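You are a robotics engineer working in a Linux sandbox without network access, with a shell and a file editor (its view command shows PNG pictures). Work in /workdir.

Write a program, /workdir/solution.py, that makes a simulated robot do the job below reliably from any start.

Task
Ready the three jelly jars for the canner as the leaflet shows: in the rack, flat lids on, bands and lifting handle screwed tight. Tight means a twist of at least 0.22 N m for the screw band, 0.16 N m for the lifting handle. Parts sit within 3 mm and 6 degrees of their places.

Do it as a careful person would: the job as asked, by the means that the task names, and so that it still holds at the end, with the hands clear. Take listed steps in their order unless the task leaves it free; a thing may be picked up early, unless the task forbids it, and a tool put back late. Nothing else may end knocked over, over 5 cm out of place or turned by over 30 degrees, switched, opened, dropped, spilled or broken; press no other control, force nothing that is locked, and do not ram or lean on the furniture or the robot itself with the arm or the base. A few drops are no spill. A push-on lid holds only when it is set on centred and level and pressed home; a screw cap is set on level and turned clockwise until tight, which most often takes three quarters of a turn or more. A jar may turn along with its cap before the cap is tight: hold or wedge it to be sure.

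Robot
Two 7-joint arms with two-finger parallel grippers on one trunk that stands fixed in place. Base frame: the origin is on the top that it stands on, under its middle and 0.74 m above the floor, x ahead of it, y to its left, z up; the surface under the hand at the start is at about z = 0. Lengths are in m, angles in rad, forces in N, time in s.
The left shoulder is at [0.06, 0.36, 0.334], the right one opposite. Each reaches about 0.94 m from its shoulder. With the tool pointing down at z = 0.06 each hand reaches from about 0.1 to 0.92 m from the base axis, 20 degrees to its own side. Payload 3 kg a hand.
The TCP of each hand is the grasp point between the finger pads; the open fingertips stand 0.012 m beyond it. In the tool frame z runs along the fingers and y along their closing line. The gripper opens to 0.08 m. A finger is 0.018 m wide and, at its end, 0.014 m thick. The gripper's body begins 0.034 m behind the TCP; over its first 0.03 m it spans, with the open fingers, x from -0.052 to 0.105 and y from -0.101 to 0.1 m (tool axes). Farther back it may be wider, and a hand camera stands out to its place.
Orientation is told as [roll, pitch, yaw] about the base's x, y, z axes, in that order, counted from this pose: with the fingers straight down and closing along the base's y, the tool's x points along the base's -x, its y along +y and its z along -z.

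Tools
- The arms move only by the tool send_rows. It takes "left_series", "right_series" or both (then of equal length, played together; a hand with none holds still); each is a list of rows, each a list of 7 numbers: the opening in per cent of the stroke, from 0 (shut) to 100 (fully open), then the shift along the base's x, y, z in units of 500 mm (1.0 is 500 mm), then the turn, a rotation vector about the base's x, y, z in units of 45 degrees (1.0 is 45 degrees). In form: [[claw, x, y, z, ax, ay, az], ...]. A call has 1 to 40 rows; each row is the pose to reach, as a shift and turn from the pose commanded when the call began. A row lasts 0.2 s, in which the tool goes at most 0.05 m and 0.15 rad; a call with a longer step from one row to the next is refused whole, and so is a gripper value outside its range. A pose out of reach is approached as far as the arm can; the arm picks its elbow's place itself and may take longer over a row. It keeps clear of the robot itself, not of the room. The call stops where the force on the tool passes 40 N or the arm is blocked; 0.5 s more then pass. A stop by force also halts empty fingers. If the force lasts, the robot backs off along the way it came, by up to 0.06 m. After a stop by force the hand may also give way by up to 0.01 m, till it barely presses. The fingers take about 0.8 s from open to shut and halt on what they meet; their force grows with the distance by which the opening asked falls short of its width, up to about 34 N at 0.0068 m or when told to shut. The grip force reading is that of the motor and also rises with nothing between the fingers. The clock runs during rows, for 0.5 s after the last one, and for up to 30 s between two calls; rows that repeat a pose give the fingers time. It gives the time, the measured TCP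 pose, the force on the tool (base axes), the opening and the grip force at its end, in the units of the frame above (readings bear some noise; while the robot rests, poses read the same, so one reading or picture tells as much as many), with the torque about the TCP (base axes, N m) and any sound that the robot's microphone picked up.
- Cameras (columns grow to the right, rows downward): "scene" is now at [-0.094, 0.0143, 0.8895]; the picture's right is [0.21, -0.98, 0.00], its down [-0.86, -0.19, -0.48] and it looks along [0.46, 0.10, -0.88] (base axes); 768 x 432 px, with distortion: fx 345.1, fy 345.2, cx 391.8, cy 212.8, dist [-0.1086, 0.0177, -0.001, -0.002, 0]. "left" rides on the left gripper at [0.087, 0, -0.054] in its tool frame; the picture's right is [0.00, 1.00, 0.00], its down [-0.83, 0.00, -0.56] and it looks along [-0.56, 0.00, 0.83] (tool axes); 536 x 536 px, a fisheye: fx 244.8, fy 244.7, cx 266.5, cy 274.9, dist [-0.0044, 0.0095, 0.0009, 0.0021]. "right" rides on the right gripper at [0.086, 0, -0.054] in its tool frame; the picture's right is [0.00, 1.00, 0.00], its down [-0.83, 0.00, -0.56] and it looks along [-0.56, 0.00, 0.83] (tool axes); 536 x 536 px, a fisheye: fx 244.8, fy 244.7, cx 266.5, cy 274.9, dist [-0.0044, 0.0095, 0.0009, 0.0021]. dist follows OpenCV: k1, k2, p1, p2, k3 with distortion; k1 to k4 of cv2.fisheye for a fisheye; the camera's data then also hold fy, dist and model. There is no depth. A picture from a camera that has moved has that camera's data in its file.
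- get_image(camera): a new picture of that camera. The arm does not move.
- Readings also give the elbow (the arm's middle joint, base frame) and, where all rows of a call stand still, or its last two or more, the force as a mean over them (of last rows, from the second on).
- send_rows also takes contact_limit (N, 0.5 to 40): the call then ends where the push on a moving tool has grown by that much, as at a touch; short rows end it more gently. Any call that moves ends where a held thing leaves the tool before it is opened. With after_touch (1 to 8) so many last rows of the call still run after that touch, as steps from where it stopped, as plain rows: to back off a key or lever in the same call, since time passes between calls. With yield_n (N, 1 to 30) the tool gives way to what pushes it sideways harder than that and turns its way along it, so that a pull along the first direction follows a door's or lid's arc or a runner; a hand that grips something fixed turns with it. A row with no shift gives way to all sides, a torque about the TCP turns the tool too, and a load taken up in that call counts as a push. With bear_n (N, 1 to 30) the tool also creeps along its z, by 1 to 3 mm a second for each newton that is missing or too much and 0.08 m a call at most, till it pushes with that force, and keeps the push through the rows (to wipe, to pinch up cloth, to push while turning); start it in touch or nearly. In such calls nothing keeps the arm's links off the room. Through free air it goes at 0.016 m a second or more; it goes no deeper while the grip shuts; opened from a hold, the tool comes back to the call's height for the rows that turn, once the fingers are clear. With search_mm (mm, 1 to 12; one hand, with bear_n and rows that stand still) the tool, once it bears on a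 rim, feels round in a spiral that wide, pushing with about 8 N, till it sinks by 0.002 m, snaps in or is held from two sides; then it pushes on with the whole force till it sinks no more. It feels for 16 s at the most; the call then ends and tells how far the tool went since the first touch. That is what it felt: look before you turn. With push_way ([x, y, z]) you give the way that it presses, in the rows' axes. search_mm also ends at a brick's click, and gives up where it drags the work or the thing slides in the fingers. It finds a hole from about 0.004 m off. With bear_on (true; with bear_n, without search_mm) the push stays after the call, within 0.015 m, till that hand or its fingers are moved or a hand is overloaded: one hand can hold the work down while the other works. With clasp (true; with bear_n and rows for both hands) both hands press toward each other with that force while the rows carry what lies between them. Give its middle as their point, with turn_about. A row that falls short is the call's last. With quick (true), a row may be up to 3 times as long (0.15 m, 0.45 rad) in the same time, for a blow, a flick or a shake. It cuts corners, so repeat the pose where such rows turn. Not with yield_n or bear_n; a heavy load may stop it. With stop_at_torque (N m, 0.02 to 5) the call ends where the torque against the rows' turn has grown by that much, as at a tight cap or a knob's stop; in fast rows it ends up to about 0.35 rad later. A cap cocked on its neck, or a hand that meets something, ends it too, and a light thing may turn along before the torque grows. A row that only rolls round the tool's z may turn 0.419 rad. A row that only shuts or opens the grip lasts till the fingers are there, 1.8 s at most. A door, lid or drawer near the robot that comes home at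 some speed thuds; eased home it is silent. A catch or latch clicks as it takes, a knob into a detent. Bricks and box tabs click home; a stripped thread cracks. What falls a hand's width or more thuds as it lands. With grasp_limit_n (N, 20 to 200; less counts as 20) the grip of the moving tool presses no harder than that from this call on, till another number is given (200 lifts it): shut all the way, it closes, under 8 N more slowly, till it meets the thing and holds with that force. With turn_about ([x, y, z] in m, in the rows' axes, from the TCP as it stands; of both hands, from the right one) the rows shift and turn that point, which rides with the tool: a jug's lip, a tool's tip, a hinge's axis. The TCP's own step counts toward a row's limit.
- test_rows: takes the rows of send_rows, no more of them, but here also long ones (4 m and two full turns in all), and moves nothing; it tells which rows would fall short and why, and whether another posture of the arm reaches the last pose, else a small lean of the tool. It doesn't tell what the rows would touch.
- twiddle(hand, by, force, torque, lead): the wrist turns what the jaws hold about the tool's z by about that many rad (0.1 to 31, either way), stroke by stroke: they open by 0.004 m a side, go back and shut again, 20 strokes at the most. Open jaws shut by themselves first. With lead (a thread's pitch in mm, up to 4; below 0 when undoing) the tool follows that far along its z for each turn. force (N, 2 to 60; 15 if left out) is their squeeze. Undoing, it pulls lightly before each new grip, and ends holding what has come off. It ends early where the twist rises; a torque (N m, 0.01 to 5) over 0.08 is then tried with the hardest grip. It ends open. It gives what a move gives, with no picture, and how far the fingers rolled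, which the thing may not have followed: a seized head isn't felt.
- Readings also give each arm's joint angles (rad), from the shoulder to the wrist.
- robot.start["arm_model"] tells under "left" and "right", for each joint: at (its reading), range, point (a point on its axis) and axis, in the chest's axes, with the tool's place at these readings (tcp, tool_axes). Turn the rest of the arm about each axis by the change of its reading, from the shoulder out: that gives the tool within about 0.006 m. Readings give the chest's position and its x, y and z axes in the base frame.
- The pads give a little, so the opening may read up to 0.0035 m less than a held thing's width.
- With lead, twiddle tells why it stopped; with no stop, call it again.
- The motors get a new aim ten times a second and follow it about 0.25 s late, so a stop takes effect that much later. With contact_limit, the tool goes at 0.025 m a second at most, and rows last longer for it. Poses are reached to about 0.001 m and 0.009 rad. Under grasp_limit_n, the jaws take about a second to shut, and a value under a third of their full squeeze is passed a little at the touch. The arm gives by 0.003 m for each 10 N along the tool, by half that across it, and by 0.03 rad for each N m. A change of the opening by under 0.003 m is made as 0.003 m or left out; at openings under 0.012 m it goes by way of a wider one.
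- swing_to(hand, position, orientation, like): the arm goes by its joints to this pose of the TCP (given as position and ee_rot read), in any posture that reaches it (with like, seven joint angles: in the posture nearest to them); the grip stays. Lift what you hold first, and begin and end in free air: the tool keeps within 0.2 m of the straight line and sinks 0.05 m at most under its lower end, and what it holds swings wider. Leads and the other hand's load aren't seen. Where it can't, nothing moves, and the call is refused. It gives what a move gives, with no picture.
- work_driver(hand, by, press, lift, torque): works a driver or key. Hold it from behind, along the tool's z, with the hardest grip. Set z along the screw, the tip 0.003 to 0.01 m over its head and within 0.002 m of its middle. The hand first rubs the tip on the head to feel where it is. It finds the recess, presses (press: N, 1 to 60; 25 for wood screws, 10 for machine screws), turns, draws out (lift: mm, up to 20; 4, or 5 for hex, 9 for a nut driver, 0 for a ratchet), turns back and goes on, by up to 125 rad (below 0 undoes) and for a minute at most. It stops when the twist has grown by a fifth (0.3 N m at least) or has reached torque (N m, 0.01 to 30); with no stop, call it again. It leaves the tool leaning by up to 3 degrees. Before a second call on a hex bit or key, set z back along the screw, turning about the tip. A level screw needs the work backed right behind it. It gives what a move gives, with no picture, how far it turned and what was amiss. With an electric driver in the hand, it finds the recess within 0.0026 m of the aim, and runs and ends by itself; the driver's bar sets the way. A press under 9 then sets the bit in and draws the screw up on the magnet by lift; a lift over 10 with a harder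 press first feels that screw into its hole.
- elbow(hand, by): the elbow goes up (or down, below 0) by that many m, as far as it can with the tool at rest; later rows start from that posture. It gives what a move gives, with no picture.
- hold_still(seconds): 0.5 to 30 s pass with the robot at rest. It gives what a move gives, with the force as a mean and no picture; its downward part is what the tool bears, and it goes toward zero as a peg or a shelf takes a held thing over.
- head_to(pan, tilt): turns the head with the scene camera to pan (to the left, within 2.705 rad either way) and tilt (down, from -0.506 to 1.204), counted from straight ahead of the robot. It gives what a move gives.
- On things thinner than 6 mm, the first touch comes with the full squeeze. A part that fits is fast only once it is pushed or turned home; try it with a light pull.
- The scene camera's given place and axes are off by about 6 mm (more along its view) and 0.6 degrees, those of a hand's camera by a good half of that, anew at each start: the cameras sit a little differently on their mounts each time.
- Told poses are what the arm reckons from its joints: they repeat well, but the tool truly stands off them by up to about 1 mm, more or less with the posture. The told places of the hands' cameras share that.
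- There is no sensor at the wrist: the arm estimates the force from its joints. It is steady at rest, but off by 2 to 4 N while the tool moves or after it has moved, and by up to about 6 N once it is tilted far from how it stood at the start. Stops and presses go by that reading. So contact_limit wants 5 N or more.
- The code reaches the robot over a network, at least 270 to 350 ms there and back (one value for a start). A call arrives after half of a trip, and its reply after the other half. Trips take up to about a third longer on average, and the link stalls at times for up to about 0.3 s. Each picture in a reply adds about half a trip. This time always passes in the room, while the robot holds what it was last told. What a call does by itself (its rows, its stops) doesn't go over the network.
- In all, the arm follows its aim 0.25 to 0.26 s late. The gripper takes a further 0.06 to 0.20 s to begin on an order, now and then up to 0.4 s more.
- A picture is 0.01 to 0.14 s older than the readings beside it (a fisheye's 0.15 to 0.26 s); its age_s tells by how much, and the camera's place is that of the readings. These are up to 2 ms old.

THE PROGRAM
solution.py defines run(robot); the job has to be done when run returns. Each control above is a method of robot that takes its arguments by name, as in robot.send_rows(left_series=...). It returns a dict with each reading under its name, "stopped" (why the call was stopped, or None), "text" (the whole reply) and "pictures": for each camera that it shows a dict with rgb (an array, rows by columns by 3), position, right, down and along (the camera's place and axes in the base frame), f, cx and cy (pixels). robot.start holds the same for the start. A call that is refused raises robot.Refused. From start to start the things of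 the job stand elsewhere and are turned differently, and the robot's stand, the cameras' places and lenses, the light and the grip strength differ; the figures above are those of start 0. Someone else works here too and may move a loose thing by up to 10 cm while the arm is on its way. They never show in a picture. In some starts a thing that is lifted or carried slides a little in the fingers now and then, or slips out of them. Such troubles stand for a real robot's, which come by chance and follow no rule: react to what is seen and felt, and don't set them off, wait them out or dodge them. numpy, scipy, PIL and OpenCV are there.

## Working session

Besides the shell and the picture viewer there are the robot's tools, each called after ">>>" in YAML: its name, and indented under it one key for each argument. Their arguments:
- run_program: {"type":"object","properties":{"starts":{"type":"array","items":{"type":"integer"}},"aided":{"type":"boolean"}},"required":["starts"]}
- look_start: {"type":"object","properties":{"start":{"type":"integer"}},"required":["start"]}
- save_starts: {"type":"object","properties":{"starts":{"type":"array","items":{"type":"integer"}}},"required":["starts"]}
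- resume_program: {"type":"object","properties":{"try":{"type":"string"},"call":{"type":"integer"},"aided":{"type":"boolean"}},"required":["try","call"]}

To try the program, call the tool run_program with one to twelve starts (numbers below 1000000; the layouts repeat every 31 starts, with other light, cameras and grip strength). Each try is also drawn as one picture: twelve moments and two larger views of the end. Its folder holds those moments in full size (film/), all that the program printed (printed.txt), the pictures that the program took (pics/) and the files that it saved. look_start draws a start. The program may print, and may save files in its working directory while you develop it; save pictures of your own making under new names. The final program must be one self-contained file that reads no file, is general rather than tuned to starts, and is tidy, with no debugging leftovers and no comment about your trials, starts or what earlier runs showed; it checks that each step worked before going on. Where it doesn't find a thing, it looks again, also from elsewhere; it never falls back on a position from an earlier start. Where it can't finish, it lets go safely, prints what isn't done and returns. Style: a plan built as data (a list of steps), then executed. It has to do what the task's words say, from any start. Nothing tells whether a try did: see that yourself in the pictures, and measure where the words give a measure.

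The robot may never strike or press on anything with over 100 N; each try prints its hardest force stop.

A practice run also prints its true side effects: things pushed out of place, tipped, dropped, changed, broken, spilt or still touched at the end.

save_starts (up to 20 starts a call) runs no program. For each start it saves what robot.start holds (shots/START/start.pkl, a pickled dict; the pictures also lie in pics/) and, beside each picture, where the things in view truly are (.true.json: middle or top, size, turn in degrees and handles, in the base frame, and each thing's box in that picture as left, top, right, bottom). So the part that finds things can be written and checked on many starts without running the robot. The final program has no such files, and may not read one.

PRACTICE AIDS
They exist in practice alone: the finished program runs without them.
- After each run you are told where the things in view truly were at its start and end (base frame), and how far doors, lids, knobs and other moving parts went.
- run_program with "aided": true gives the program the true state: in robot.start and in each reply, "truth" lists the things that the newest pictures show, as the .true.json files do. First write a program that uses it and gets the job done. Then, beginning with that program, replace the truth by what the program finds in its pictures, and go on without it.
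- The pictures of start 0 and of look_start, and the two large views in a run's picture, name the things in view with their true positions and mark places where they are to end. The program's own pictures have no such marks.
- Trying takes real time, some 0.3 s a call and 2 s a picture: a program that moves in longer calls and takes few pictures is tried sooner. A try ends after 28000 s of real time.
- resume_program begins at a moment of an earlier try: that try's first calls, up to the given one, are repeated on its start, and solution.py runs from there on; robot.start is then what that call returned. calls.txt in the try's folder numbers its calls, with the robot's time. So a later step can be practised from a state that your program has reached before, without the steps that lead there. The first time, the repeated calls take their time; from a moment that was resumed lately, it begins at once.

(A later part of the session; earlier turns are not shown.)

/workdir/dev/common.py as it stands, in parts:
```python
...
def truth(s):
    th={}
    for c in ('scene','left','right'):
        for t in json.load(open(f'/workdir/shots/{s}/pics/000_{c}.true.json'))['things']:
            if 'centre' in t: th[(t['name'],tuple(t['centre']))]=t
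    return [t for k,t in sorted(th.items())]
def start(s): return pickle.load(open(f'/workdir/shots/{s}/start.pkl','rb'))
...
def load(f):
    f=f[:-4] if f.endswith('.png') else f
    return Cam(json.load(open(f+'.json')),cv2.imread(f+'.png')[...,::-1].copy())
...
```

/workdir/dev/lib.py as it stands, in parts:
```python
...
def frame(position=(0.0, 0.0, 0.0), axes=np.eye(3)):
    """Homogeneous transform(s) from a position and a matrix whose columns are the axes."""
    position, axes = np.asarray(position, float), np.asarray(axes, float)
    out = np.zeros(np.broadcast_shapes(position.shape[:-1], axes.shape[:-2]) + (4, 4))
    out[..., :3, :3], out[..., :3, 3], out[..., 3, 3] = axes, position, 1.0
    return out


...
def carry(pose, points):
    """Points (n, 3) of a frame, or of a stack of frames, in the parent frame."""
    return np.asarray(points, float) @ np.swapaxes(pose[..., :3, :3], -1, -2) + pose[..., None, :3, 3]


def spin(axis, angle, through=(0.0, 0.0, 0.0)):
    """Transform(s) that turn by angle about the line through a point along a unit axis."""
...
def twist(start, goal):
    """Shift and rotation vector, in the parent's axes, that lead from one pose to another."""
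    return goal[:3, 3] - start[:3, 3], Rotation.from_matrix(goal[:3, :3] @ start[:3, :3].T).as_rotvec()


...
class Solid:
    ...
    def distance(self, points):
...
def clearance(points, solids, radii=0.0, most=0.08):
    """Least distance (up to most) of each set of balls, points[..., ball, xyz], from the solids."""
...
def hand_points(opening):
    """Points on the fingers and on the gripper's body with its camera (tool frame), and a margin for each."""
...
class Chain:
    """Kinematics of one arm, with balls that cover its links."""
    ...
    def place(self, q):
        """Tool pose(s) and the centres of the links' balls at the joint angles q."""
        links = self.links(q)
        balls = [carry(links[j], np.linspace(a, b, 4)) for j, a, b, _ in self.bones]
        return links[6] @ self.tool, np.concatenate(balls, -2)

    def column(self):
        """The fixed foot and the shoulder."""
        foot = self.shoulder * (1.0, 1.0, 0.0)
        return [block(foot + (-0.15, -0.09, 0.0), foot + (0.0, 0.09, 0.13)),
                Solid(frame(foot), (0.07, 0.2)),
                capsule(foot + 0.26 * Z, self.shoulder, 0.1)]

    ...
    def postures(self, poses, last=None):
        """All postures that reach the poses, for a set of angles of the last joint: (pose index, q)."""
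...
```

>>> run_program:
  starts: [0]
  aided: true

```text
start 0: the program ran to its end; ended at 606 s after 279 calls; force stops 0; side effects: none; picture: runs/022_start0/film.png
truly, at the start (base frame, m): canning rack middle [0.352, 0.09, 0.013], turned -90.0 degrees; currant jelly jar middle [0.192, 0.352, 0.031], turned -110.0 degrees; flat lid middle [0.26, -0.117, 0.029], turned -89.0 degrees; currant jelly jar middle [0.323, 0.295, 0.043], turned -170.0 degrees; flat lid middle [0.348, -0.116, 0.029], turned -89.0 degrees; currant jelly jar middle [0.419, 0.275, 0.043], turned -93.0 degrees; flat lid middle [0.436, -0.114, 0.029], turned -89.0 degrees; lifting handle middle [0.497, 0.271, 0.072], turned -93.0 degrees; screw band middle [0.224, -0.202, 0.02], turned -104.0 degrees; screw band middle [0.321, -0.21, 0.02], turned 9.0 degrees; screw band middle [0.473, -0.187, 0.02], turned 169.0 degrees; yellow t-shirt middle [0.537, -0.385, 0.006], its own corners (two of the hem, then the upper outer ends) [[0.371, -0.509, 0.002], [0.703, -0.509, 0.002], [0.605, -0.406, 0.005], [0.468, -0.401, 0.005]], the middle of its top edge [0.537, -0.485, 0.006], 51% lying open; canning leaflet middle [0.638, 0.119, 0.133], turned -91.0 degrees; lid board middle [0.349, -0.159, 0.014], turned -89.0 degrees; jar board middle [0.367, 0.278, 0.02], turned -93.0 degrees
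truly, at the end (base frame, m): canning rack middle [0.352, 0.09, 0.013], turned -90.0 degrees; currant jelly jar middle [0.192, 0.352, 0.031], turned -110.0 degrees; flat lid middle [0.26, -0.117, 0.029], turned -89.0 degrees; currant jelly jar middle [0.323, 0.295, 0.043], turned -170.0 degrees; flat lid middle [0.348, -0.116, 0.029], turned -89.0 degrees; currant jelly jar middle [0.419, 0.275, 0.043], turned -93.0 degrees; flat lid middle [0.436, -0.114, 0.029], turned -89.0 degrees; lifting handle middle [0.497, 0.271, 0.072], turned -93.0 degrees; screw band middle [0.224, -0.202, 0.02], turned -104.0 degrees; screw band middle [0.321, -0.21, 0.02], turned 9.0 degrees; screw band middle [0.473, -0.187, 0.02], turned 169.0 degrees; jar board middle [0.367, 0.278, 0.02], turned -93.0 degrees; canning leaflet middle [0.638, 0.119, 0.133], turned -91.0 degrees; lid board middle [0.349, -0.159, 0.014], turned -89.0 degrees
```

```bash
cd /workdir; grep "^Q\|^route\|^row\|^left\|^test" runs/022_start0/log.txt | cut -c1-200; grep -v "^Q\|^route\|^  #\|^OWN\|^OTHER\|^edge" runs/022_start0/log.txt | cut -c1-400; grep "^OWN" runs/022_start0/log.txt | sed 's/it found no way there; nothing moved/NOWAY/g' | sort -k3 -n| cut -c1-170; grep "^OTHER" runs/022_start0/log.txt | sed 's/it found no way there; nothing moved/NOWAY/g'| sort -k3 -n | cut -c1-170
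```

```text
route right [ 0.44 -0.56  0.34] [-0.51 -0.36  0.03  2.43  0.01  1.07 -0.49] 1
route left [0.35 0.09 0.2 ] [ 0.87 -0.23 -0.13  2.71 -0.05  0.66  1.7 ] 1
Q [ 0.92 -0.23 -0.18  2.71 -0.06  0.66  0.76]
Q [ 1.07 -0.24 -0.33  2.71 -0.13  0.66 -0.14]
Q [ 1.17 -0.25 -0.44  2.71 -0.18  0.67 -1.06]
Q [ 1.32 -0.27 -0.6   2.71 -0.25  0.68 -1.96]
Q [ 1.47 -0.31 -0.76  2.7  -0.34  0.69 -2.84]
Q [ 0.81 -0.23 -0.06  2.71 -0.03  0.66  1.69]
Q [ 1.46 -0.3  -0.75  2.7  -0.33  0.69 -2.85]
Q [ 0.79 -0.23 -0.04  2.71 -0.01  0.66  1.68]
Q [ 0.79 -0.23 -0.04  2.71 -0.01  0.66  1.67]
route left [ 0.4  -0.11  0.2 ] [ 1.06  0.26 -0.12  2.09  0.04  0.79  1.7 ] 1
Q [ 0.89  0.26  0.06  2.09 -0.03  0.79  0.79]
Q [ 0.82  0.26  0.13  2.09 -0.05  0.79 -0.14]
Q [ 0.7   0.27  0.26  2.09 -0.1   0.8  -1.06]
Q [ 0.57  0.28  0.39  2.09 -0.15  0.79 -1.97]
Q [ 0.48  0.29  0.48  2.08 -0.18  0.81 -2.9 ]
Q [ 1.04  0.26 -0.1   2.09  0.04  0.79  1.71]
Q [ 0.46  0.3   0.5   2.09 -0.2   0.8  -2.89]
Q [ 1.02  0.26 -0.07  2.09  0.03  0.78  1.72]
Q [ 1.01  0.26 -0.07  2.09  0.03  0.78  1.71]
route left [0.44 0.48 0.34] [-0.33 -0.46  0.02  2.52  0.01  1.08  1.26] 2
route right [0.35 0.09 0.2 ] [ 0.86  0.15  0.14  2.26 -0.03  0.74 -3.3 ] 2
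Q [ 0.88  0.15  0.12  2.25 -0.03  0.74 -2.35]
Q [ 0.93  0.14  0.07  2.26 -0.02  0.74 -1.4 ]
Q [ 0.98  0.15  0.02  2.26 -0.01  0.74 -0.46]
Q [ 1.11  0.15 -0.11  2.26  0.02  0.74  0.47]
Q [ 1.16  0.15 -0.16  2.26  0.03  0.74  1.41]
Q [ 0.77  0.15  0.23  2.26 -0.05  0.74 -3.29]
Q [ 1.17  0.15 -0.18  2.26  0.03  0.74  1.41]
Q [ 0.8   0.15  0.2   2.26 -0.04  0.74 -3.3 ]
Q [ 0.8   0.15  0.19  2.26 -0.04  0.74 -3.29]
route right [0.4  0.11 0.2 ] [ 0.66  0.27  0.3   2.09 -0.11  0.79 -3.3 ] 1
Q [ 0.72  0.27  0.23  2.09 -0.08  0.79 -2.36]
Q [ 0.81  0.26  0.14  2.09 -0.04  0.79 -1.44]
Q [ 0.96  0.26 -0.02  2.09  0.01  0.79 -0.52]
Q [ 1.04  0.26 -0.1   2.09  0.04  0.79  0.4 ]
Q [ 1.14  0.26 -0.2   2.09  0.07  0.79  1.33]
Q [ 0.6   0.28  0.35  2.09 -0.13  0.8  -3.29]
Q [ 1.16  0.26 -0.22  2.09  0.08  0.79  1.33]
Q [ 0.6   0.28  0.36  2.09 -0.14  0.8  -3.29]
Q [ 0.6   0.28  0.35  2.09 -0.14  0.8  -3.28]
right hand would fall short: row 1 (row 1: joint 4, 7 at its end (1 is at the shoulder); short by 0.058 m and 0.0 rad; another posture of the arm reaches the last pose)
OWN hand 0.025 arm 0.057 [-0.8  -0.45  0.06  2.96  0.03  1.23  1.49] ok 0.02 | ok 0.01 | ok 0.04 | ok 0.01
OWN hand 0.035 arm 0.062 [-0.56 -0.51  0.09  2.94  0.04  1.25 -1.08] ok 0.02 | ok 0.03 | ok 0.02 | ok 0.09
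OWN hand 0.038 arm 0.069 [ 0.07 -0.46  0.    2.91  0.    1.23 -0.26] ok 0.00 | ok 0.01 | ok 0.02 | ok 0.12
OWN hand 0.038 arm 0.072 [-0.08 -0.39 -0.08  2.9  -0.03  1.22  0.21] ok 0.02 | ok 0.01 | ok 0.01 | ok 0.11
OWN hand 0.039 arm 0.059 [-0.87 -0.46 -0.01  2.95 -0.    1.14  1.37] ok 0.03 | ok 0.02 | ok 0.05 | ok 0.02
OWN hand 0.040 arm 0.060 [-0.03 -0.4  -0.07  2.95 -0.03  1.11 -1.31] ok 0.01 | ok 0.01 | ok 0.02 | ok 0.07
OWN hand 0.042 arm 0.061 [-0.35 -0.46 -0.13  2.94 -0.06  1.19  0.56] ok 0.01 | ok 0.01 | ok 0.00 | ok 0.09
OWN hand 0.042 arm 0.065 [-0.77 -0.5   0.18  2.93  0.08  1.21  1.96] ok 0.04 | ok 0.01 | ok 0.03 | ok 0.01
OWN hand 0.043 arm 0.057 [-0.83 -0.52  0.04  2.96  0.02  1.12 -1.89] ok 0.01 | ok 0.05 | ok 0.01 | ok 0.01
OWN hand 0.045 arm 0.057 [-0.21 -0.43  0.43  2.96  0.19  1.07 -1.31] ok 0.03 | ok 0.01 | ok 0.02 | ok 0.02
OWN hand 0.045 arm 0.063 [-0.43 -0.55 -0.05  2.94 -0.03  1.18  1.96] ok 0.01 | ok 0.02 | ok 0.02 | ok 0.06
OWN hand 0.045 arm 0.069 [-0.53 -0.3   0.05  2.91  0.02  1.11 -1.78] ok 0.04 | ok 0.01 | ok 0.01 | ok 0.09
OWN hand 0.047 arm 0.073 [-0.89 -0.33  0.15  2.9   0.05  1.15 -1.19] ok 0.03 | ok 0.01 | ok 0.02 | ok 0.01
OWN hand 0.048 arm 0.063 [-0.1  -0.32 -0.15  2.94 -0.05  1.05 -1.89] ok 0.02 | ok 0.02 | ok 0.01 | ok 0.03
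OWN hand 0.051 arm 0.061 [-0.48 -0.37  0.05  2.94  0.02  1.03 -1.89] ok 0.01 | ok 0.03 | ok 0.02 | ok 0.01
OWN hand 0.052 arm 0.061 [-0.15 -0.15 -0.01  2.94 -0.    0.93 -0.14] ok 0.00 | ok 0.05 | ok 0.01 | ok 0.07
OWN hand 0.052 arm 0.064 [-0.79 -0.53 -0.05  2.93 -0.03  1.14  1.72] ok 0.02 | ok 0.02 | ok 0.01 | ok 0.04
OWN hand 0.052 arm 0.069 [-0.19 -0.48 -0.03  2.91 -0.01  1.2  -2.13] ok 0.05 | ok 0.02 | ok 0.00 | ok 0.04
OWN hand 0.052 arm 0.070 [-0.63 -0.45 -0.04  2.91 -0.02  1.14  1.26] ok 0.02 | ok 0.00 | ok 0.04 | ok 0.06
OWN hand 0.053 arm 0.070 [-0.04 -0.36  0.05  2.91  0.02  1.09  1.84] ok 0.01 | ok 0.02 | ok 0.02 | ok 0.07
OWN hand 0.054 arm 0.057 [-0.25 -0.26 -0.08  2.96 -0.02  0.98  1.02] ok 0.05 | ok 0.02 | ok 0.02 | ok 0.12
OWN hand 0.055 arm 0.058 [-0.88 -0.44 -0.01  2.95 -0.01  1.02 -1.19] ok 0.02 | ok 0.03 | ok 0.01 | ok 0.01
OWN hand 0.055 arm 0.063 [-0.65 -0.32  0.12  2.93  0.04  1.11  0.79] ok 0.01 | ok 0.04 | ok 0.01 | ok 0.04
OWN hand 0.055 arm 0.064 [-0.54 -0.36  0.04  2.93  0.01  1.06 -1.08] ok 0.07 | ok 0.01 | ok 0.01 | ok 0.08
OWN hand 0.055 arm 0.071 [-0.84 -0.39  0.07  2.91  0.02  1.18 -2.24] ok 0.03 | ok 0.00 | ok 0.02 | ok 0.02
OWN hand 0.055 arm 0.083 [-0.63 -0.37  0.13  2.87  0.04  1.2  -1.31] ok 0.01 | ok 0.01 | ok 0.01 | ok 0.01
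OWN hand 0.056 arm 0.058 [-0.47 -0.45  0.02  2.95  0.01  1.05 -2.13] ok 0.01 | ok 0.03 | ok 0.02 | ok 0.01
OWN hand 0.056 arm 0.069 [-0.26 -0.17 -0.37  2.91 -0.07  0.98 -0.26] ok 0.04 | ok 0.01 | ok 0.01 | ok 0.12
OWN hand 0.057 arm 0.077 [ 0.15 -0.33 -0.1   2.89 -0.03  1.16 -0.96] ok 0.00 | ok 0.01 | ok 0.01 | ok 0.01
OWN hand 0.057 arm 0.077 [-0.57 -0.43  0.01  2.89  0.    1.25  0.91] ok 0.04 | ok 0.01 | ok 0.05 | ok 0.06
OWN hand 0.058 arm 0.087 [-0.28 -0.38  0.07  2.85  0.02  1.23 -0.26] ok 0.02 | ok 0.02 | ok 0.03 | ok 0.03
OWN hand 0.058 arm 0.091 [-0.57 -0.42  0.15  2.84  0.05  1.29  0.21] ok 0.02 | ok 0.02 | ok 0.02 | ok 0.09
OWN hand 0.059 arm 0.057 [-0.1  -0.22 -0.22  2.95 -0.07  0.9  -1.08] ok 0.06 | ok 0.01 | ok 0.01 | ok 0.10
OWN hand 0.059 arm 0.087 [-0.87 -0.38  0.04  2.85  0.01  1.22  0.09] ok 0.02 | ok 0.02 | ok 0.02 | ok 0.09
OWN hand 0.060 arm 0.069 [-0.44 -0.28  0.16  2.92  0.05  0.99 -0.14] ok 0.01 | ok 0.03 | ok 0.02 | ok 0.08
OWN hand 0.065 arm 0.058 [ 0.22 -0.35 -0.18  2.95 -0.08  0.92 -1.08] ok 0.00 | ok 0.01 | ok 0.01 | ok 0.01
OWN hand 0.070 arm 0.059 [-0.71 -0.48  0.01  2.95  0.01  0.96 -2.01] ok 0.02 | ok 0.02 | ok 0.03 | ok 0.04
OWN hand 0.074 arm 0.057 [ 0.36 -0.51 -0.44  2.96 -0.25  0.98 -2.01] ok 0.01 | ok 0.00 | ok 0.02 | ok 0.04
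OWN hand 0.075 arm 0.057 [-0.92 -0.46  0.04  2.95  0.02  1.03 -0.73] ok 0.00 | ok 0.01 | ok 0.01 | ok 0.01
OWN hand 0.087 arm 0.060 [-0.32 -0.18  0.21  2.95  0.06  0.72 -0.26] ok 0.01 | ok 0.06 | ok 0.02 | ok 0.03
OWN hand 0.090 arm 0.057 [-0.78 -0.23  0.16  2.96  0.05  0.84  0.67] ok 0.07 | ok 0.02 | ok 0.02 | ok 0.09
OWN hand 0.090 arm 0.058 [-0.05 -0.55 -0.37  2.95 -0.21  1.05 -2.36] ok 0.03 | ok 0.03 | ok 0.04 | ok 0.11
OWN hand 0.097 arm 0.057 [-0.64 -0.24 -0.05  2.95 -0.02  0.76 -0.61] ok 0.00 | ok 0.02 | ok 0.04 | ok 0.10
OWN hand 0.103 arm 0.057 [ 0.21 -0.58 -0.07  2.96 -0.04  1.11 -3.06] ok 0.01 | ok 0.03 | ok 0.04 | ok 0.03
OWN hand 0.120 arm 0.058 [-0.37 -0.16 -0.04  2.95 -0.01  0.8  -2.94] ok 0.05 | ok 0.08 | ok 0.02 | ok 0.08
OTHER hand 0.000 arm 0.052 [ 1.4   0.4  -0.03  2.2   0.    0.39  0.91] ok 0.03 | ok 0.00
OTHER hand 0.006 arm 0.002 [ 1.33  0.64  0.03  1.76 -0.06  0.5  -0.84] NOWAY | ok 0.02
OTHER hand 0.019 arm 0.047 [ 1.24  0.57  0.05  1.91 -0.05  0.6   0.79] ok 0.01 | ok 0.01
OTHER hand 0.023 arm 0.080 [ 1.29  0.24  0.04  2.23 -0.02  0.61  0.56] ok 0.02 | ok 0.04
OTHER hand 0.024 arm 0.007 [ 1.3   0.73 -0.06  1.54  0.07  0.64 -3.53] NOWAY | ok 0.05
OTHER hand 0.024 arm 0.079 [ 1.34  0.29 -0.05  2.17  0.04  0.41  1.49] ok 0.03 | ok 0.01
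OTHER hand 0.025 arm 0.082 [ 1.33  0.42 -0.03  2.21  0.04  0.25 -2.83] ok 0.05 | ok 0.06
OTHER hand 0.031 arm 0.021 [ 1.25  0.64  0.01  1.56  0.01  0.74 -2.71] NOWAY | ok 0.01
OTHER hand 0.036 arm 0.045 [ 1.22  0.6   0.02  1.77  0.02  0.5  -0.26] ok 0.03 | ok 0.07
OTHER hand 0.036 arm 0.079 [ 1.26  0.44  0.04  2.14 -0.04  0.48 -0.03] ok 0.01 | ok 0.06
OTHER hand 0.041 arm 0.034 [ 1.33  0.55 -0.07  1.83  0.07  0.58  0.91] NOWAY | ok 0.05
OTHER hand 0.043 arm 0.099 [ 1.42  0.29 -0.12  2.25  0.06  0.59 -2.24] ok 0.03 | ok 0.01
OTHER hand 0.044 arm 0.011 [ 1.21  0.63  0.09  1.61 -0.08  0.64 -1.54] NOWAY | ok 0.06
OTHER hand 0.044 arm 0.100 [ 1.35  0.34 -0.05  2.28  0.05  0.35  1.02] ok 0.02 | ok 0.00
OTHER hand 0.050 arm 0.042 [ 1.2   0.67  0.03  1.69  0.    0.57 -0.61] ok 0.03 | ok 0.03
OTHER hand 0.058 arm 0.075 [ 1.45  0.27 -0.1   2.24  0.05  0.61 -0.26] ok 0.01 | ok 0.03
OTHER hand 0.063 arm 0.053 [ 1.13  0.61  0.09  1.7  -0.06  0.73  1.02] ok 0.01 | ok 0.03
OTHER hand 0.063 arm 0.108 [ 1.35  0.28 -0.05  2.33  0.03  0.4  -1.78] ok 0.05 | ok 0.02
OTHER hand 0.067 arm 0.122 [ 1.49  0.32 -0.21  2.33  0.27  0.26  1.96] ok 0.03 | ok 0.06
OTHER hand 0.069 arm 0.083 [ 1.24  0.19  0.1   2.3  -0.05  0.53 -1.19] ok 0.06 | ok 0.02
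OTHER hand 0.074 arm 0.015 [ 1.29  0.75 -0.07  1.42  0.06  0.93 -2.24] NOWAY | ok 0.02
OTHER hand 0.091 arm 0.035 [ 1.16  0.7   0.09  1.65 -0.08  0.7  -1.54] ok 0.03 | ok 0.02
OTHER hand 0.091 arm 0.061 [ 1.23  0.6  -0.01  1.89  0.05  0.42 -2.01] ok 0.04 | ok 0.05
OTHER hand 0.096 arm 0.065 [ 1.23  0.59  0.    1.92  0.03  0.44 -1.78] ok 0.06 | ok 0.02
OTHER hand 0.102 arm 0.035 [ 1.25  0.73 -0.05  1.58  0.06  0.72 -1.54] ok 0.01 | ok 0.02
```

```bash
cd /workdir; tail -32 runs/015_start0/solution.py; cut -c1-210 runs/015_start0/log.txt | tail -70
```

```text
import sys; sys.path.insert(0,'/workdir/dev')
from xlib import *
def run(robot):
    quiet()
    x=X(robot); x.log=lambda *a:None
    c=np.array([0.359,0.097]); h='left'; x.g[h]=70
    def turn(a,n,g,d=(0,0,0),**kw):
        z=np.array([0,0,-1.]); d=np.array(d)
        x.rows(h,[[g,*(d*(i+1)/n/0.5),*(z*a*(i+1)/n/(np.pi/4))] for i in range(n)],**kw)
        r=x.r; rk=[t for t in r['truth'] if 'rack' in t['name']][0]; hd=[t for t in r['truth'] if 'handle' in t['name']]
        print(a,kw,r[h+'_position'],r[h+'_ee_rot'],r[h+'_force'],r[h+'_ft_torque'][2],r[h+'_grip_width'],r[h+'_joint angles'][6],relyaw(x,c,'handle','rack'),rk['centre'][:2],[l[:150] for l in r['text'].split('\n') if not l.startswith(('left','right','chest','head','clock','stops so'))] or '')
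    for j in range(2):
        x.grip(h,0)
        for k in range(6): turn(0.75,3,0,bear_n=20,stop_at_torque=0.3)
        if j==1:
            turn(-0.75,3,0,bear_n=20); turn(0.75,3,0,bear_n=20)
            break
        a=0.87-x.r[h+'_joint angles'][6]
        turn(0,2,70); turn(-a,12,70,d=[0,0,0.005])
0.75 {'bear_n': 20, 'stop_at_torque': 0.3} [0.3594, 0.0972, 0.1228] [0.002, -0.005, -0.611] [-4.5, 5.6, 21.7] 0.03 0.0329 0.117 rack y-90 handle y-64 z0.073 rel 26 [0.36, 0.097] 
0.75 {'bear_n': 20, 'stop_at_torque': 0.3} [0.3596, 0.0977, 0.1228] [0.002, -0.007, -1.363] [-5.7, 5.1, 18.3] -0.16 0.0329 -0.651 rack y-90 handle y-107 z0.073 rel 343 [0.36, 0.097] 
0.75 {'bear_n': 20, 'stop_at_torque': 0.3} [0.3601, 0.0975, 0.1227] [0.002, -0.007, -2.114] [-2.1, 5.2, 18.8] -0.17 0.0329 -1.408 rack y-90 handle y-151 z0.073 rel 299 [0.36, 0.097] 
0.75 {'bear_n': 20, 'stop_at_torque': 0.3} [0.3606, 0.0971, 0.1223] [0.0, -0.005, -2.861] [-1.9, 7.3, 21.7] 0.05 0.0329 -2.147 rack y-90 handle y167 z0.073 rel 257 [0.36, 0.097] 
0.75 {'bear_n': 20, 'stop_at_torque': 0.3} [0.3606, 0.0967, 0.1221] [0.002, -0.002, 2.67] [-1.0, 3.6, 17.9] -0.13 0.0329 -2.89 rack y-90 handle y123 z0.072 rel 213 [0.36, 0.097] 
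0.75 {'bear_n': 20, 'stop_at_torque': 0.3} [0.3602, 0.0959, 0.1221] [0.0, 0.002, 1.922] [-1.9, 2.4, 18.4] -0.13 0.0325 -3.637 rack y-90 handle y80 z0.072 rel 170 [0.36, 0.097] 
0 {} [0.36, 0.0961, 0.122] [0.0, 0.002, 1.922] [0.8, 1.2, 0.0] -0.12 0.0556 -3.637 rack y-90 handle y80 z0.072 rel 170 [0.36, 0.097] 
-4.507 {} [0.3594, 0.0967, 0.1206] [0.003, -0.007, 0.15] [0.5, 0.6, 1.6] 0.13 0.0556 0.899 rack y-90 handle y80 z0.072 rel 170 [0.36, 0.097] 
0.75 {'bear_n': 20, 'stop_at_torque': 0.3} [0.3595, 0.0972, 0.1204] [0.005, -0.005, -0.6] [-5.2, 6.5, 19.1] 0.08 0.0322 0.14 rack y-90 handle y38 z0.072 rel 128 [0.36, 0.097] 
0.75 {'bear_n': 20, 'stop_at_torque': 0.3} [0.361, 0.0961, 0.1201] [0.005, -0.009, -1.093] [-1.3, 0.9, 1.7] 0.01 0.0318 -0.354 rack y-109 handle y10 z0.072 rel 119 [0.361, 0.096] ['stopped in row 3 (left hand):
0.75 {'bear_n': 20, 'stop_at_torque': 0.3} [0.3627, 0.0947, 0.12] [0.007, -0.011, -1.26] [-0.5, 1.1, -0.2] -0.02 0.0318 -0.522 rack y-119 handle y1 z0.072 rel 120 [0.363, 0.094] ['stopped in row 3 (left hand): 
0.75 {'bear_n': 20, 'stop_at_torque': 0.3} [0.3652, 0.0929, 0.12] [0.011, -0.012, -1.539] [0.8, 1.6, 1.2] 0.1 0.0318 -0.799 rack y-136 handle y-15 z0.072 rel 121 [0.365, 0.092] ['stopped in row 3 (left hand): t
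0.75 {'bear_n': 20, 'stop_at_torque': 0.3} [0.3669, 0.0911, 0.1202] [0.012, -0.012, -1.822] [-1.3, 1.5, 0.7] 0.17 0.0318 -1.086 rack y-152 handle y-31 z0.072 rel 121 [0.367, 0.091] ['stopped in row 3 (left hand
0.75 {'bear_n': 20, 'stop_at_torque': 0.3} [0.3691, 0.0891, 0.1199] [0.014, -0.012, -2.152] [-0.5, 1.2, 1.0] 0.24 0.0318 -1.417 rack y-172 handle y-50 z0.072 rel 122 [0.368, 0.089] ['stopped in row 3 (left hand
-0.75 {'bear_n': 20} [0.3697, 0.0885, 0.1198] [0.016, -0.012, -1.409] [-4.1, 4.2, 18.4] -0.03 0.0318 -0.641 rack y-172 handle y-8 z0.072 rel 164 [0.37, 0.088] 
0.75 {'bear_n': 20} [0.37, 0.0884, 0.1196] [0.015, -0.012, -2.147] [-2.2, 2.7, 17.2] 0.3 0.0318 -1.408 rack y-172 handle y-50 z0.072 rel 122 [0.37, 0.088] 
```

```bash
cd /workdir; cat dev/data.py | head -50; ls shots | tr '\n' ' '; python3 - <<'EOF'
import sys; sys.path.insert(0,'dev')
from common import *
for t in truth(4): print({k:v for k,v in t.items() if k!='box'})
EOF
grep -v "^  #" runs/013_start0/log.txt | cut -c1-200 | tail -8;  cut -c1-200 runs/014_start0/log.txt | tail -40 | awk 'NR%3==1'
```

```text
import pickle,glob,numpy as np
def surveys(pat='*'):
    out={}
    for f in sorted(glob.glob(f'/workdir/runs/{pat}/survey.pkl')):
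        out[int(f.split('_start')[1].split('/')[0])]=f
    return out
def get(s): return pickle.load(open(surveys()[s],'rb'))
import os
def calibrated(s,lib):
    import gc; gc.collect()
    D=get(s); t=np.array([t for t in D['truth'] if 'rack' in t['name']][0]['centre'])*[1,1,0]
    f=f'/workdir/dev/cal{s}.pkl'
    if not os.path.exists(f):
        C={}
        for side in ('left','right'):
            R=[r for r in D['rec'] if r['tag']=='rack' and r['side']==side]
            M=lib.inverse(R[0]['tool'])@lib.camera_pose(R[0]['pic'])
            V=[lib.View(r['pic'],r['tool']@M,r['tool'],r['width']) for r in R]
            C[side]=(*lib.calibrate(V,M,t),np.median([v.felt for v in V],0))
        pickle.dump(C,open(f,'wb'))
    C=pickle.load(open(f,'rb'))
    for r in D['rec']:
        if r['side']!='scene': r['view']=lib.View(r['pic'],r['tool']@C[r['side']][0],r['tool'],r['width'],C[r['side']][2])
    D['cal']=C; D['T']=lambda n:sorted([t for t in D['truth'] if t['name'].endswith(n)],key=lambda t:t['centre'])
    return D
def show(rgb,gain=1.0): return (255*np.clip(rgb*gain/255,0,1)**.6)[...,::-1].astype(np.uint8).copy()
0 1 10 11 12 13 14 15 16 17 18 19 2 20 21 22 23 24 25 26 27 28 29 3 30 4 5 6 7 8 9 {'name': 'canning leaflet', 'centre': [0.641, 0.18, 0.133], 'size': [0.42, 0.193, 0.265], 'yaw': -90.0, 'tilt': 0, 'foot_top_z': [0.0, 0.265]}
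{'name': 'canning rack', 'centre': [0.352, 0.19, 0.013], 'size': [0.172, 0.172, 0.026], 'yaw': -90.0, 'tilt': 0, 'foot_top_z': [0.0, 0.026]}
{'name': 'currant jelly jar', 'centre': [0.217, 0.473, 0.031], 'size': [0.054, 0.054, 0.062], 'yaw': -115.0, 'tilt': 0, 'foot_top_z': [0.0, 0.062]}
{'name': 'currant jelly jar', 'centre': [0.325, 0.509, 0.027], 'size': [0.054, 0.054, 0.062], 'yaw': 14.0, 'tilt': 88, 'foot_top_z': [-0.008, 0.062]}
{'name': 'currant jelly jar', 'centre': [0.417, 0.502, 0.026], 'size': [0.054, 0.054, 0.062], 'yaw': -170.0, 'tilt': 92, 'foot_top_z': [-0.009, 0.061]}
{'name': 'flat lid', 'centre': [0.253, 0.013, 0.029], 'size': [0.049, 0.049, 0.005], 'yaw': -86.0, 'tilt': 0, 'foot_top_z': [0.027, 0.032]}
{'name': 'flat lid', 'centre': [0.341, 0.019, 0.029], 'size': [0.049, 0.049, 0.005], 'yaw': -86.0, 'tilt': 0, 'foot_top_z': [0.027, 0.032]}
{'name': 'flat lid', 'centre': [0.429, 0.025, 0.029], 'size': [0.049, 0.049, 0.005], 'yaw': -86.0, 'tilt': 0, 'foot_top_z': [0.027, 0.032]}
{'name': 'jar board', 'centre': [0.362, 0.39, 0.02], 'size': [0.1, 0.3, 0.04], 'yaw': -90.0, 'tilt': 0, 'foot_top_z': [0.0, 0.04]}
{'name': 'lid board', 'centre': [0.344, -0.024, 0.014], 'size': [0.17, 0.26, 0.027], 'yaw': -86.0, 'tilt': 0, 'foot_top_z': [0.0, 0.027]}
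{'name': 'lifting handle', 'centre': [0.51, 0.444, 0.019], 'size': [0.034, 0.032, 0.12], 'yaw': -60.0, 'tilt': 78, 'foot_top_z': [-0.009, 0.048]}
{'name': 'screw band', 'centre': [0.262, -0.119, 0.018], 'size': [0.056, 0.056, 0.015], 'yaw': -180.0, 'tilt': 24, 'foot_top_z': [-0.001, 0.037]}
{'name': 'screw band', 'centre': [0.347, -0.067, 0.02], 'size': [0.056, 0.056, 0.015], 'yaw': -86.0, 'tilt': 0, 'foot_top_z': [0.012, 0.027]}
{'name': 'screw band', 'centre': [0.476, -0.089, 0.016], 'size': [0.056, 0.056, 0.015], 'yaw': 75.0, 'tilt': 17, 'foot_top_z': [-0.002, 0.033]}
{'name': 'yellow t-shirt', 'centre': [0.537, -0.285, 0.006], 'corners': [[0.7, -0.192, 0.003], [0.375, -0.189, 0.009], [0.371, -0.409, 0.002], [0.703, -0.409, 0.002]], 'top_z': 0.019, 'own_corners': [[0.371, -0.409, 0.002], [0.703, -0.409, 0.002], [0.605, -0.306, 0.005], [0.468, -0.301, 0.005]], 'lies_open': 0.51, 'neck': [0.537, -0.385, 0.006]}
0 [0.    0.    0.006] {} [0.3579, 0.0976, 0.1295] [0.0, -0.003, 1.925] [-0.2, 0.4, -0.1] -0.16 rack y-90 handle y25 z0.075 rel 115 [0.359, 0.098] ([0.359, 0.098, 0.075], 0) 
0.8 [0 0 0] {'bear_n': 15} [0.3588, 0.0973, 0.1295] [-0.002, 0.0, 1.932] [-5.0, 5.1, 14.6] -0.25 rack y-89 handle y20 z0.075 rel 109 [0.359, 0.097] ([0.359, 0.097, 0.075], 0) 
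0.8 [0 0 0] {'bear_n': 15} [0.3588, 0.0973, 0.1295] [-0.002, 0.0, 1.932] [-4.9, 5.2, 14.7] -0.23 rack y-89 handle y20 z0.075 rel 109 [0.359, 0.097] ([0.359, 0.097, 0.075], 0) 
0.8 [0 0 0] {'bear_n': 15} [0.3588, 0.0973, 0.1295] [-0.002, 0.002, 1.932] [-4.7, 5.0, 14.4] -0.21 rack y-89 handle y20 z0.075 rel 109 [0.359, 0.097] ([0.359, 0.097, 0.075], 0) 
0.8 [0 0 0] {'bear_n': 15} [0.3589, 0.0972, 0.1295] [-0.002, 0.002, 1.932] [-4.7, 5.0, 14.5] -0.24 rack y-89 handle y20 z0.075 rel 109 [0.359, 0.097] ([0.359, 0.097, 0.075], 0) 
0.8 [0 0 0] {'bear_n': 15} [0.3589, 0.0972, 0.1295] [-0.002, 0.002, 1.932] [-4.6, 4.9, 14.4] -0.25 rack y-89 handle y20 z0.075 rel 109 [0.359, 0.097] ([0.359, 0.097, 0.075], 0) 
0 [0 0 0] {} [0.3587, 0.0973, 0.1294] [-0.002, 0.002, 1.932] [-0.3, 1.4, 0.5] -0.21 rack y-89 handle y20 z0.075 rel 109 [0.359, 0.097] ([0.359, 0.097, 0.075], 0) 
0 [0.    0.    0.006] {} [0.3588, 0.0974, 0.1301] [-0.002, 0.002, 1.93] [1.5, 1.8, -1.0] -0.18 rack y-89 handle y20 z0.075 rel 109 [0.359, 0.097] ([0.359, 0.097, 0.075], 0) 
0 {} [0.3587, 0.0976, 0.129] [-0.002, 0.0, 2.267] [1.6, 0.5, 0.0] -0.04 0.056 -3.311 rack y-90 handle y32 z0.075 rel 122 [0.359, 0.097] 
0.75 {'bear_n': 15} [0.3592, 0.0967, 0.1241] [0.002, -0.003, -1.362] [-1.9, 3.2, 10.7] -0.01 0.0333 -0.646 rack y-89 handle y-54 z0.075 rel 35 [0.359, 0.097] 
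0.75 {'bear_n': 15} [0.3591, 0.097, 0.1236] [0.0, -0.003, 2.672] [-4.4, 4.4, 14.5] -0.08 0.0333 -2.894 rack y-90 handle y178 z0.075 rel 268 [0.359, 0.097] 
-4.5 {} [0.3593, 0.0969, 0.1242] [0.005, -0.007, 0.141] [0.7, 1.0, 0.1] -0.14 0.0563 0.878 rack y-90 handle y134 z0.075 rel 224 [0.359, 0.097] 
0.75 {'bear_n': 15} [0.3596, 0.0967, 0.1236] [0.003, -0.005, -2.116] [-3.4, 1.6, 15.6] -0.19 0.0336 -1.408 rack y-90 handle y6 z0.074 rel 96 [0.359, 0.097] 
0.75 {'bear_n': 15} [0.3595, 0.0967, 0.1232] [0.002, -0.004, 1.92] [-2.6, 4.3, 13.8] 0.02 0.0336 -3.641 rack y-90 handle y-123 z0.074 rel 327 [0.36, 0.097] 
0.75 {'bear_n': 15} [0.3596, 0.0969, 0.1241] [0.004, -0.007, -0.614] [-1.8, 3.7, 13.0] -0.16 0.0333 0.112 rack y-90 handle y-166 z0.074 rel 284 [0.36, 0.097] 
0.75 {'bear_n': 15} [0.36, 0.0967, 0.1236] [0.002, -0.007, -2.862] [0.4, 1.6, 13.8] -0.12 0.0333 -2.157 rack y-90 handle y65 z0.073 rel 155 [0.36, 0.097] 
-0.75 {'bear_n': 15} [0.36, 0.0966, 0.1234] [0.0, 0.0, 2.671] [-0.9, 0.9, 15.1] -0.09 0.0333 -2.894 rack y-90 handle y22 z0.073 rel 112 [0.36, 0.097] 
-4.5 {} [0.3589, 0.0972, 0.1231] [0.002, -0.004, 0.141] [1.4, 1.4, -0.3] -0.22 0.0563 0.871 rack y-90 handle y-21 z0.073 rel 69 [0.36, 0.097] 
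```

```bash
cd /workdir; grep -o "^[^ ]* .*rel [0-9]*" runs/013_start0/log.txt | sed 's/\[[^]]*\] \[[^]]*\] \[[^]]*\] -\?[0-9.]* rack/ rack/' | cut -c1-130; ls runs/*/survey.pkl
```

```text
0 [ 0.     0.    -0.002] {}  rack y-89 handle y30 z0.093 rel 119
0 [ 0.     0.    -0.002] {}  rack y-89 handle y30 z0.090 rel 119
0 [ 0.     0.    -0.002] {}  rack y-89 handle y30 z0.088 rel 119
0 [ 0.     0.    -0.002] {}  rack y-89 handle y30 z0.086 rel 119
0 [ 0.     0.    -0.002] {}  rack y-89 handle y30 z0.086 rel 119
0 [0 0 0] {'bear_n': 8}  rack y-89 handle y30 z0.086 rel 119
0 [0 0 0] {'bear_n': 8, 'search_mm': 5}  rack y-89 handle y30 z0.076 rel 119
0.8 [0 0 0] {'bear_n': 15}  rack y-89 handle y-15 z0.076 rel 74
0.8 [0 0 0] {'bear_n': 15}  rack y-89 handle y-61 z0.076 rel 28
0.8 [0 0 0] {'bear_n': 15}  rack y-89 handle y-107 z0.076 rel 342
0.8 [0 0 0] {'bear_n': 15}  rack y-89 handle y-153 z0.076 rel 296
0.8 [0 0 0] {'bear_n': 15}  rack y-89 handle y161 z0.076 rel 250
0 [0 0 0] {}  rack y-89 handle y161 z0.076 rel 250
0 [0.    0.    0.006] {}  rack y-89 handle y161 z0.076 rel 250
0.8 [0 0 0] {'bear_n': 15}  rack y-89 handle y26 z0.075 rel 115
0.8 [0 0 0] {'bear_n': 15}  rack y-89 handle y26 z0.075 rel 115
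0.8 [0 0 0] {'bear_n': 15}  rack y-89 handle y25 z0.075 rel 114
0.8 [0 0 0] {'bear_n': 15}  rack y-89 handle y25 z0.075 rel 114
0.8 [0 0 0] {'bear_n': 15}  rack y-89 handle y25 z0.075 rel 114
0 [0 0 0] {}  rack y-90 handle y25 z0.075 rel 115
0 [0.    0.    0.006] {}  rack y-90 handle y25 z0.075 rel 115
0.8 [0 0 0] {'bear_n': 15}  rack y-89 handle y20 z0.075 rel 109
0.8 [0 0 0] {'bear_n': 15}  rack y-89 handle y20 z0.075 rel 109
0.8 [0 0 0] {'bear_n': 15}  rack y-89 handle y20 z0.075 rel 109
0.8 [0 0 0] {'bear_n': 15}  rack y-89 handle y20 z0.075 rel 109
0.8 [0 0 0] {'bear_n': 15}  rack y-89 handle y20 z0.075 rel 109
0 [0 0 0] {}  rack y-89 handle y20 z0.075 rel 109
0 [0.    0.    0.006] {}  rack y-89 handle y20 z0.075 rel 109
runs/018_start1/survey.pkl
runs/018_start18/survey.pkl
runs/018_start24/survey.pkl
runs/018_start27/survey.pkl
runs/018_start3/survey.pkl
runs/018_start4/survey.pkl
```

```bash
cd /workdir; cat > /tmp/t.py <<'EOF'
import sys; sys.path.insert(0,'/workdir/dev')
from common import *
import lib as L
s=start(24); C={h:L.Chain(s['arm_model'][h],np.array(s['chest position'])) for h in('left','right')}
c=C['right']
def follow(c,q,pose):
    for _ in range(3):
        links=np.array(c.links(q)); tool=links[6]@c.tool
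        axes=np.einsum('jab,jb->ja',links[:,:3,:3],c.axis); points=np.einsum('jab,jb->ja',links[:,:3,:3],c.point)+links[:,:3,3]
        J=np.vstack([np.cross(axes,tool[:3,3]-points).T,axes.T])
        q=q+np.linalg.pinv(J)@np.concatenate(L.twist(tool,pose))
    return q
for name,q in (('ok to get',[-0.83,0.05,0.07,2.83,-2.66,-0.3,-2.01]),('refused',[-1.13,0.05,0.2,2.87,-2.56,-0.32,0.79]),('refused',[-1.16,0.03,0.2,2.9,-2.49,-0.31,-2.36]),('refused',[-1.55,0.06,0.45,2.92,-2.4,-0.33,-2.59])):
    q=np.array(q); T,b=c.place(q)
    print(name,[np.round([(sol.distance(b[4*i:4*i+4])-c.radii[4*i]).min() for i in (2,3,4)],3) for sol in c.column()], L.clearance(L.carry(T,L.hand_points(0.08)[0]),c.column()))
T=L.frame([0.2587, -0.4428, 0.1016],L.Rotation.from_euler('xyz',[0.0, 0.134, -2.358]).as_matrix()@L.TOOL_DOWN)
for q in c.postures(T[None],[-1.93])[1]:
    b=c.place(q)[1]; print(q.round(2),L.clearance(b[8:],c.column(),c.radii[8:]))
# roll model
D=pickle.load(open('/workdir/runs/022_start0/rolls.pkl','rb'))
for side,seq in D:
    c=C[side]; q,T=seq[0]
    for a in np.arange(1,16)*4.75/15: q=follow(c,q,L.spin(L.Z,-a,T[:3,3])@T)
    print(side,q.round(2),seq[5][0].round(2))
# stroke of 020_start24
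c=C['left']; q=np.array([0.96,0.18,0.03,2.39,-0.01,0.57,1.66]); T=c.place(q)[0]; T[2,3]=0.074
for _ in range(3): q=follow(c,q,T)
for a in np.arange(0,17)*5.03/16:
    q=follow(c,q,L.spin(L.Z,-a,T[:3,3])@T)
print(q.round(2), c.place(q)[1][4:8].round(3))
EOF
python3 /tmp/t.py; grep "^edge" runs/020_start24/log.txt; sed -n '1,12p' runs/020_start24/printed.txt
```

```text
ok to get [array([0.263, 0.187, 0.152]), array([0.197, 0.148, 0.088]), array([0.093, 0.099, 0.055])] 0.021139615339823822
refused [array([0.244, 0.16 , 0.136]), array([0.186, 0.127, 0.079]), array([0.082, 0.078, 0.047])] 0.016610660480371575
refused [array([0.238, 0.149, 0.134]), array([0.18 , 0.114, 0.076]), array([0.073, 0.064, 0.042])] 0.011873942794088752
refused [array([0.224, 0.129, 0.126]), array([0.171, 0.097, 0.074]), array([0.067, 0.049, 0.042])] 0.01357515786449899
[-0.59  0.03 -0.11  2.82 -2.68 -0.31 -1.93] 0.058990538734448775
left [ 1.47 -0.31 -0.76  2.7  -0.33  0.69 -2.84] [ 1.47 -0.31 -0.76  2.7  -0.34  0.69 -2.84]
left [ 0.45  0.3   0.51  2.09 -0.2   0.8  -2.89] [ 0.48  0.29  0.48  2.08 -0.18  0.81 -2.9 ]
right [ 1.19  0.15 -0.19  2.26  0.04  0.74  1.4 ] [ 1.16  0.15 -0.16  2.26  0.03  0.74  1.41]
right [ 1.17  0.27 -0.24  2.09  0.09  0.8   1.32] [ 1.14  0.26 -0.2   2.09  0.07  0.79  1.33]
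[ 0.    0.61  0.91  2.31 -0.9   0.62 -2.76] [[0.244 0.258 0.59 ]
 [0.27  0.282 0.572]
 [0.296 0.307 0.554]
 [0.322 0.331 0.536]]
edge [1. 0. 0.] 0.384 38.0
edge [0. 1. 0.] 0.616 33.6
edge [1. 0. 0.] 0.38 33.3
edge [0. 1. 0.] 0.608 55.4
Trying again: the right arm refused a move: it found no way there; nothing moved
Trying again: the right arm refused a move: it found no way there; nothing moved
Trying again: the right arm refused a move: it found no way there; nothing moved
Trying again: the right arm refused a move: it found no way there; nothing moved
Trying again: the right arm refused a move: it found no way there; nothing moved
Trying again: the right arm refused a move: it found no way there; nothing moved
Trying again: the right arm refused a move: it found no way there; nothing moved
Not done: screw band onto jar 3; screw band of jar 3 tight; lifting handle onto the stud; lifting handle tight
```

```bash
cd /workdir; grep -h -o "stopped in row [0-9]* ([a-z]* hand): .\{0,110\}" runs/01[2-5]_start0/log.txt runs/020_start24/log.txt runs/020_start15/log.txt | sed 's/row [0-9]*/row N/' | sort | uniq -c | sort -rn | head; grep -h "stopped" runs/003_start0/printed.txt runs/00[4-8]_start0/log.txt | head -3 | cut -c1-300; grep -c . runs/020_start6/log.txt; du -sh runs; df -h /workdir | tail -1
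```

```text
      7 stopped in row N (left hand): the force on the tool passed its limit at 40 N (the readings are from after the stop); the commanded pose is n
      5 stopped in row N (left hand): the torque grew by the amount asked; the commanded pose is now the measured one']
      1 stopped in row N (right hand): the force on the tool passed its limit at 44 N (the readings are from after the']
      1 stopped in row N (left hand): the arm was blocked (upper arm on something outside); the commanded pose is now the measured one']
      1 stopped in row N (left hand): it sank and bears again, or is held from two sides; the commanded pose is now the measured one']
pic 1.5398359298706055 ['stopped', 'text', 'taken', 'truth', 'pictures'] None
pic 1.686598300933838 ['stopped', 'text', 'taken', 'truth', 'pictures'] None
pic 1.545649766921997 ['stopped', 'text', 'taken', 'truth', 'pictures'] None
700
557M	runs
/dev/vda        252G  2.1G   80G   3% /
```

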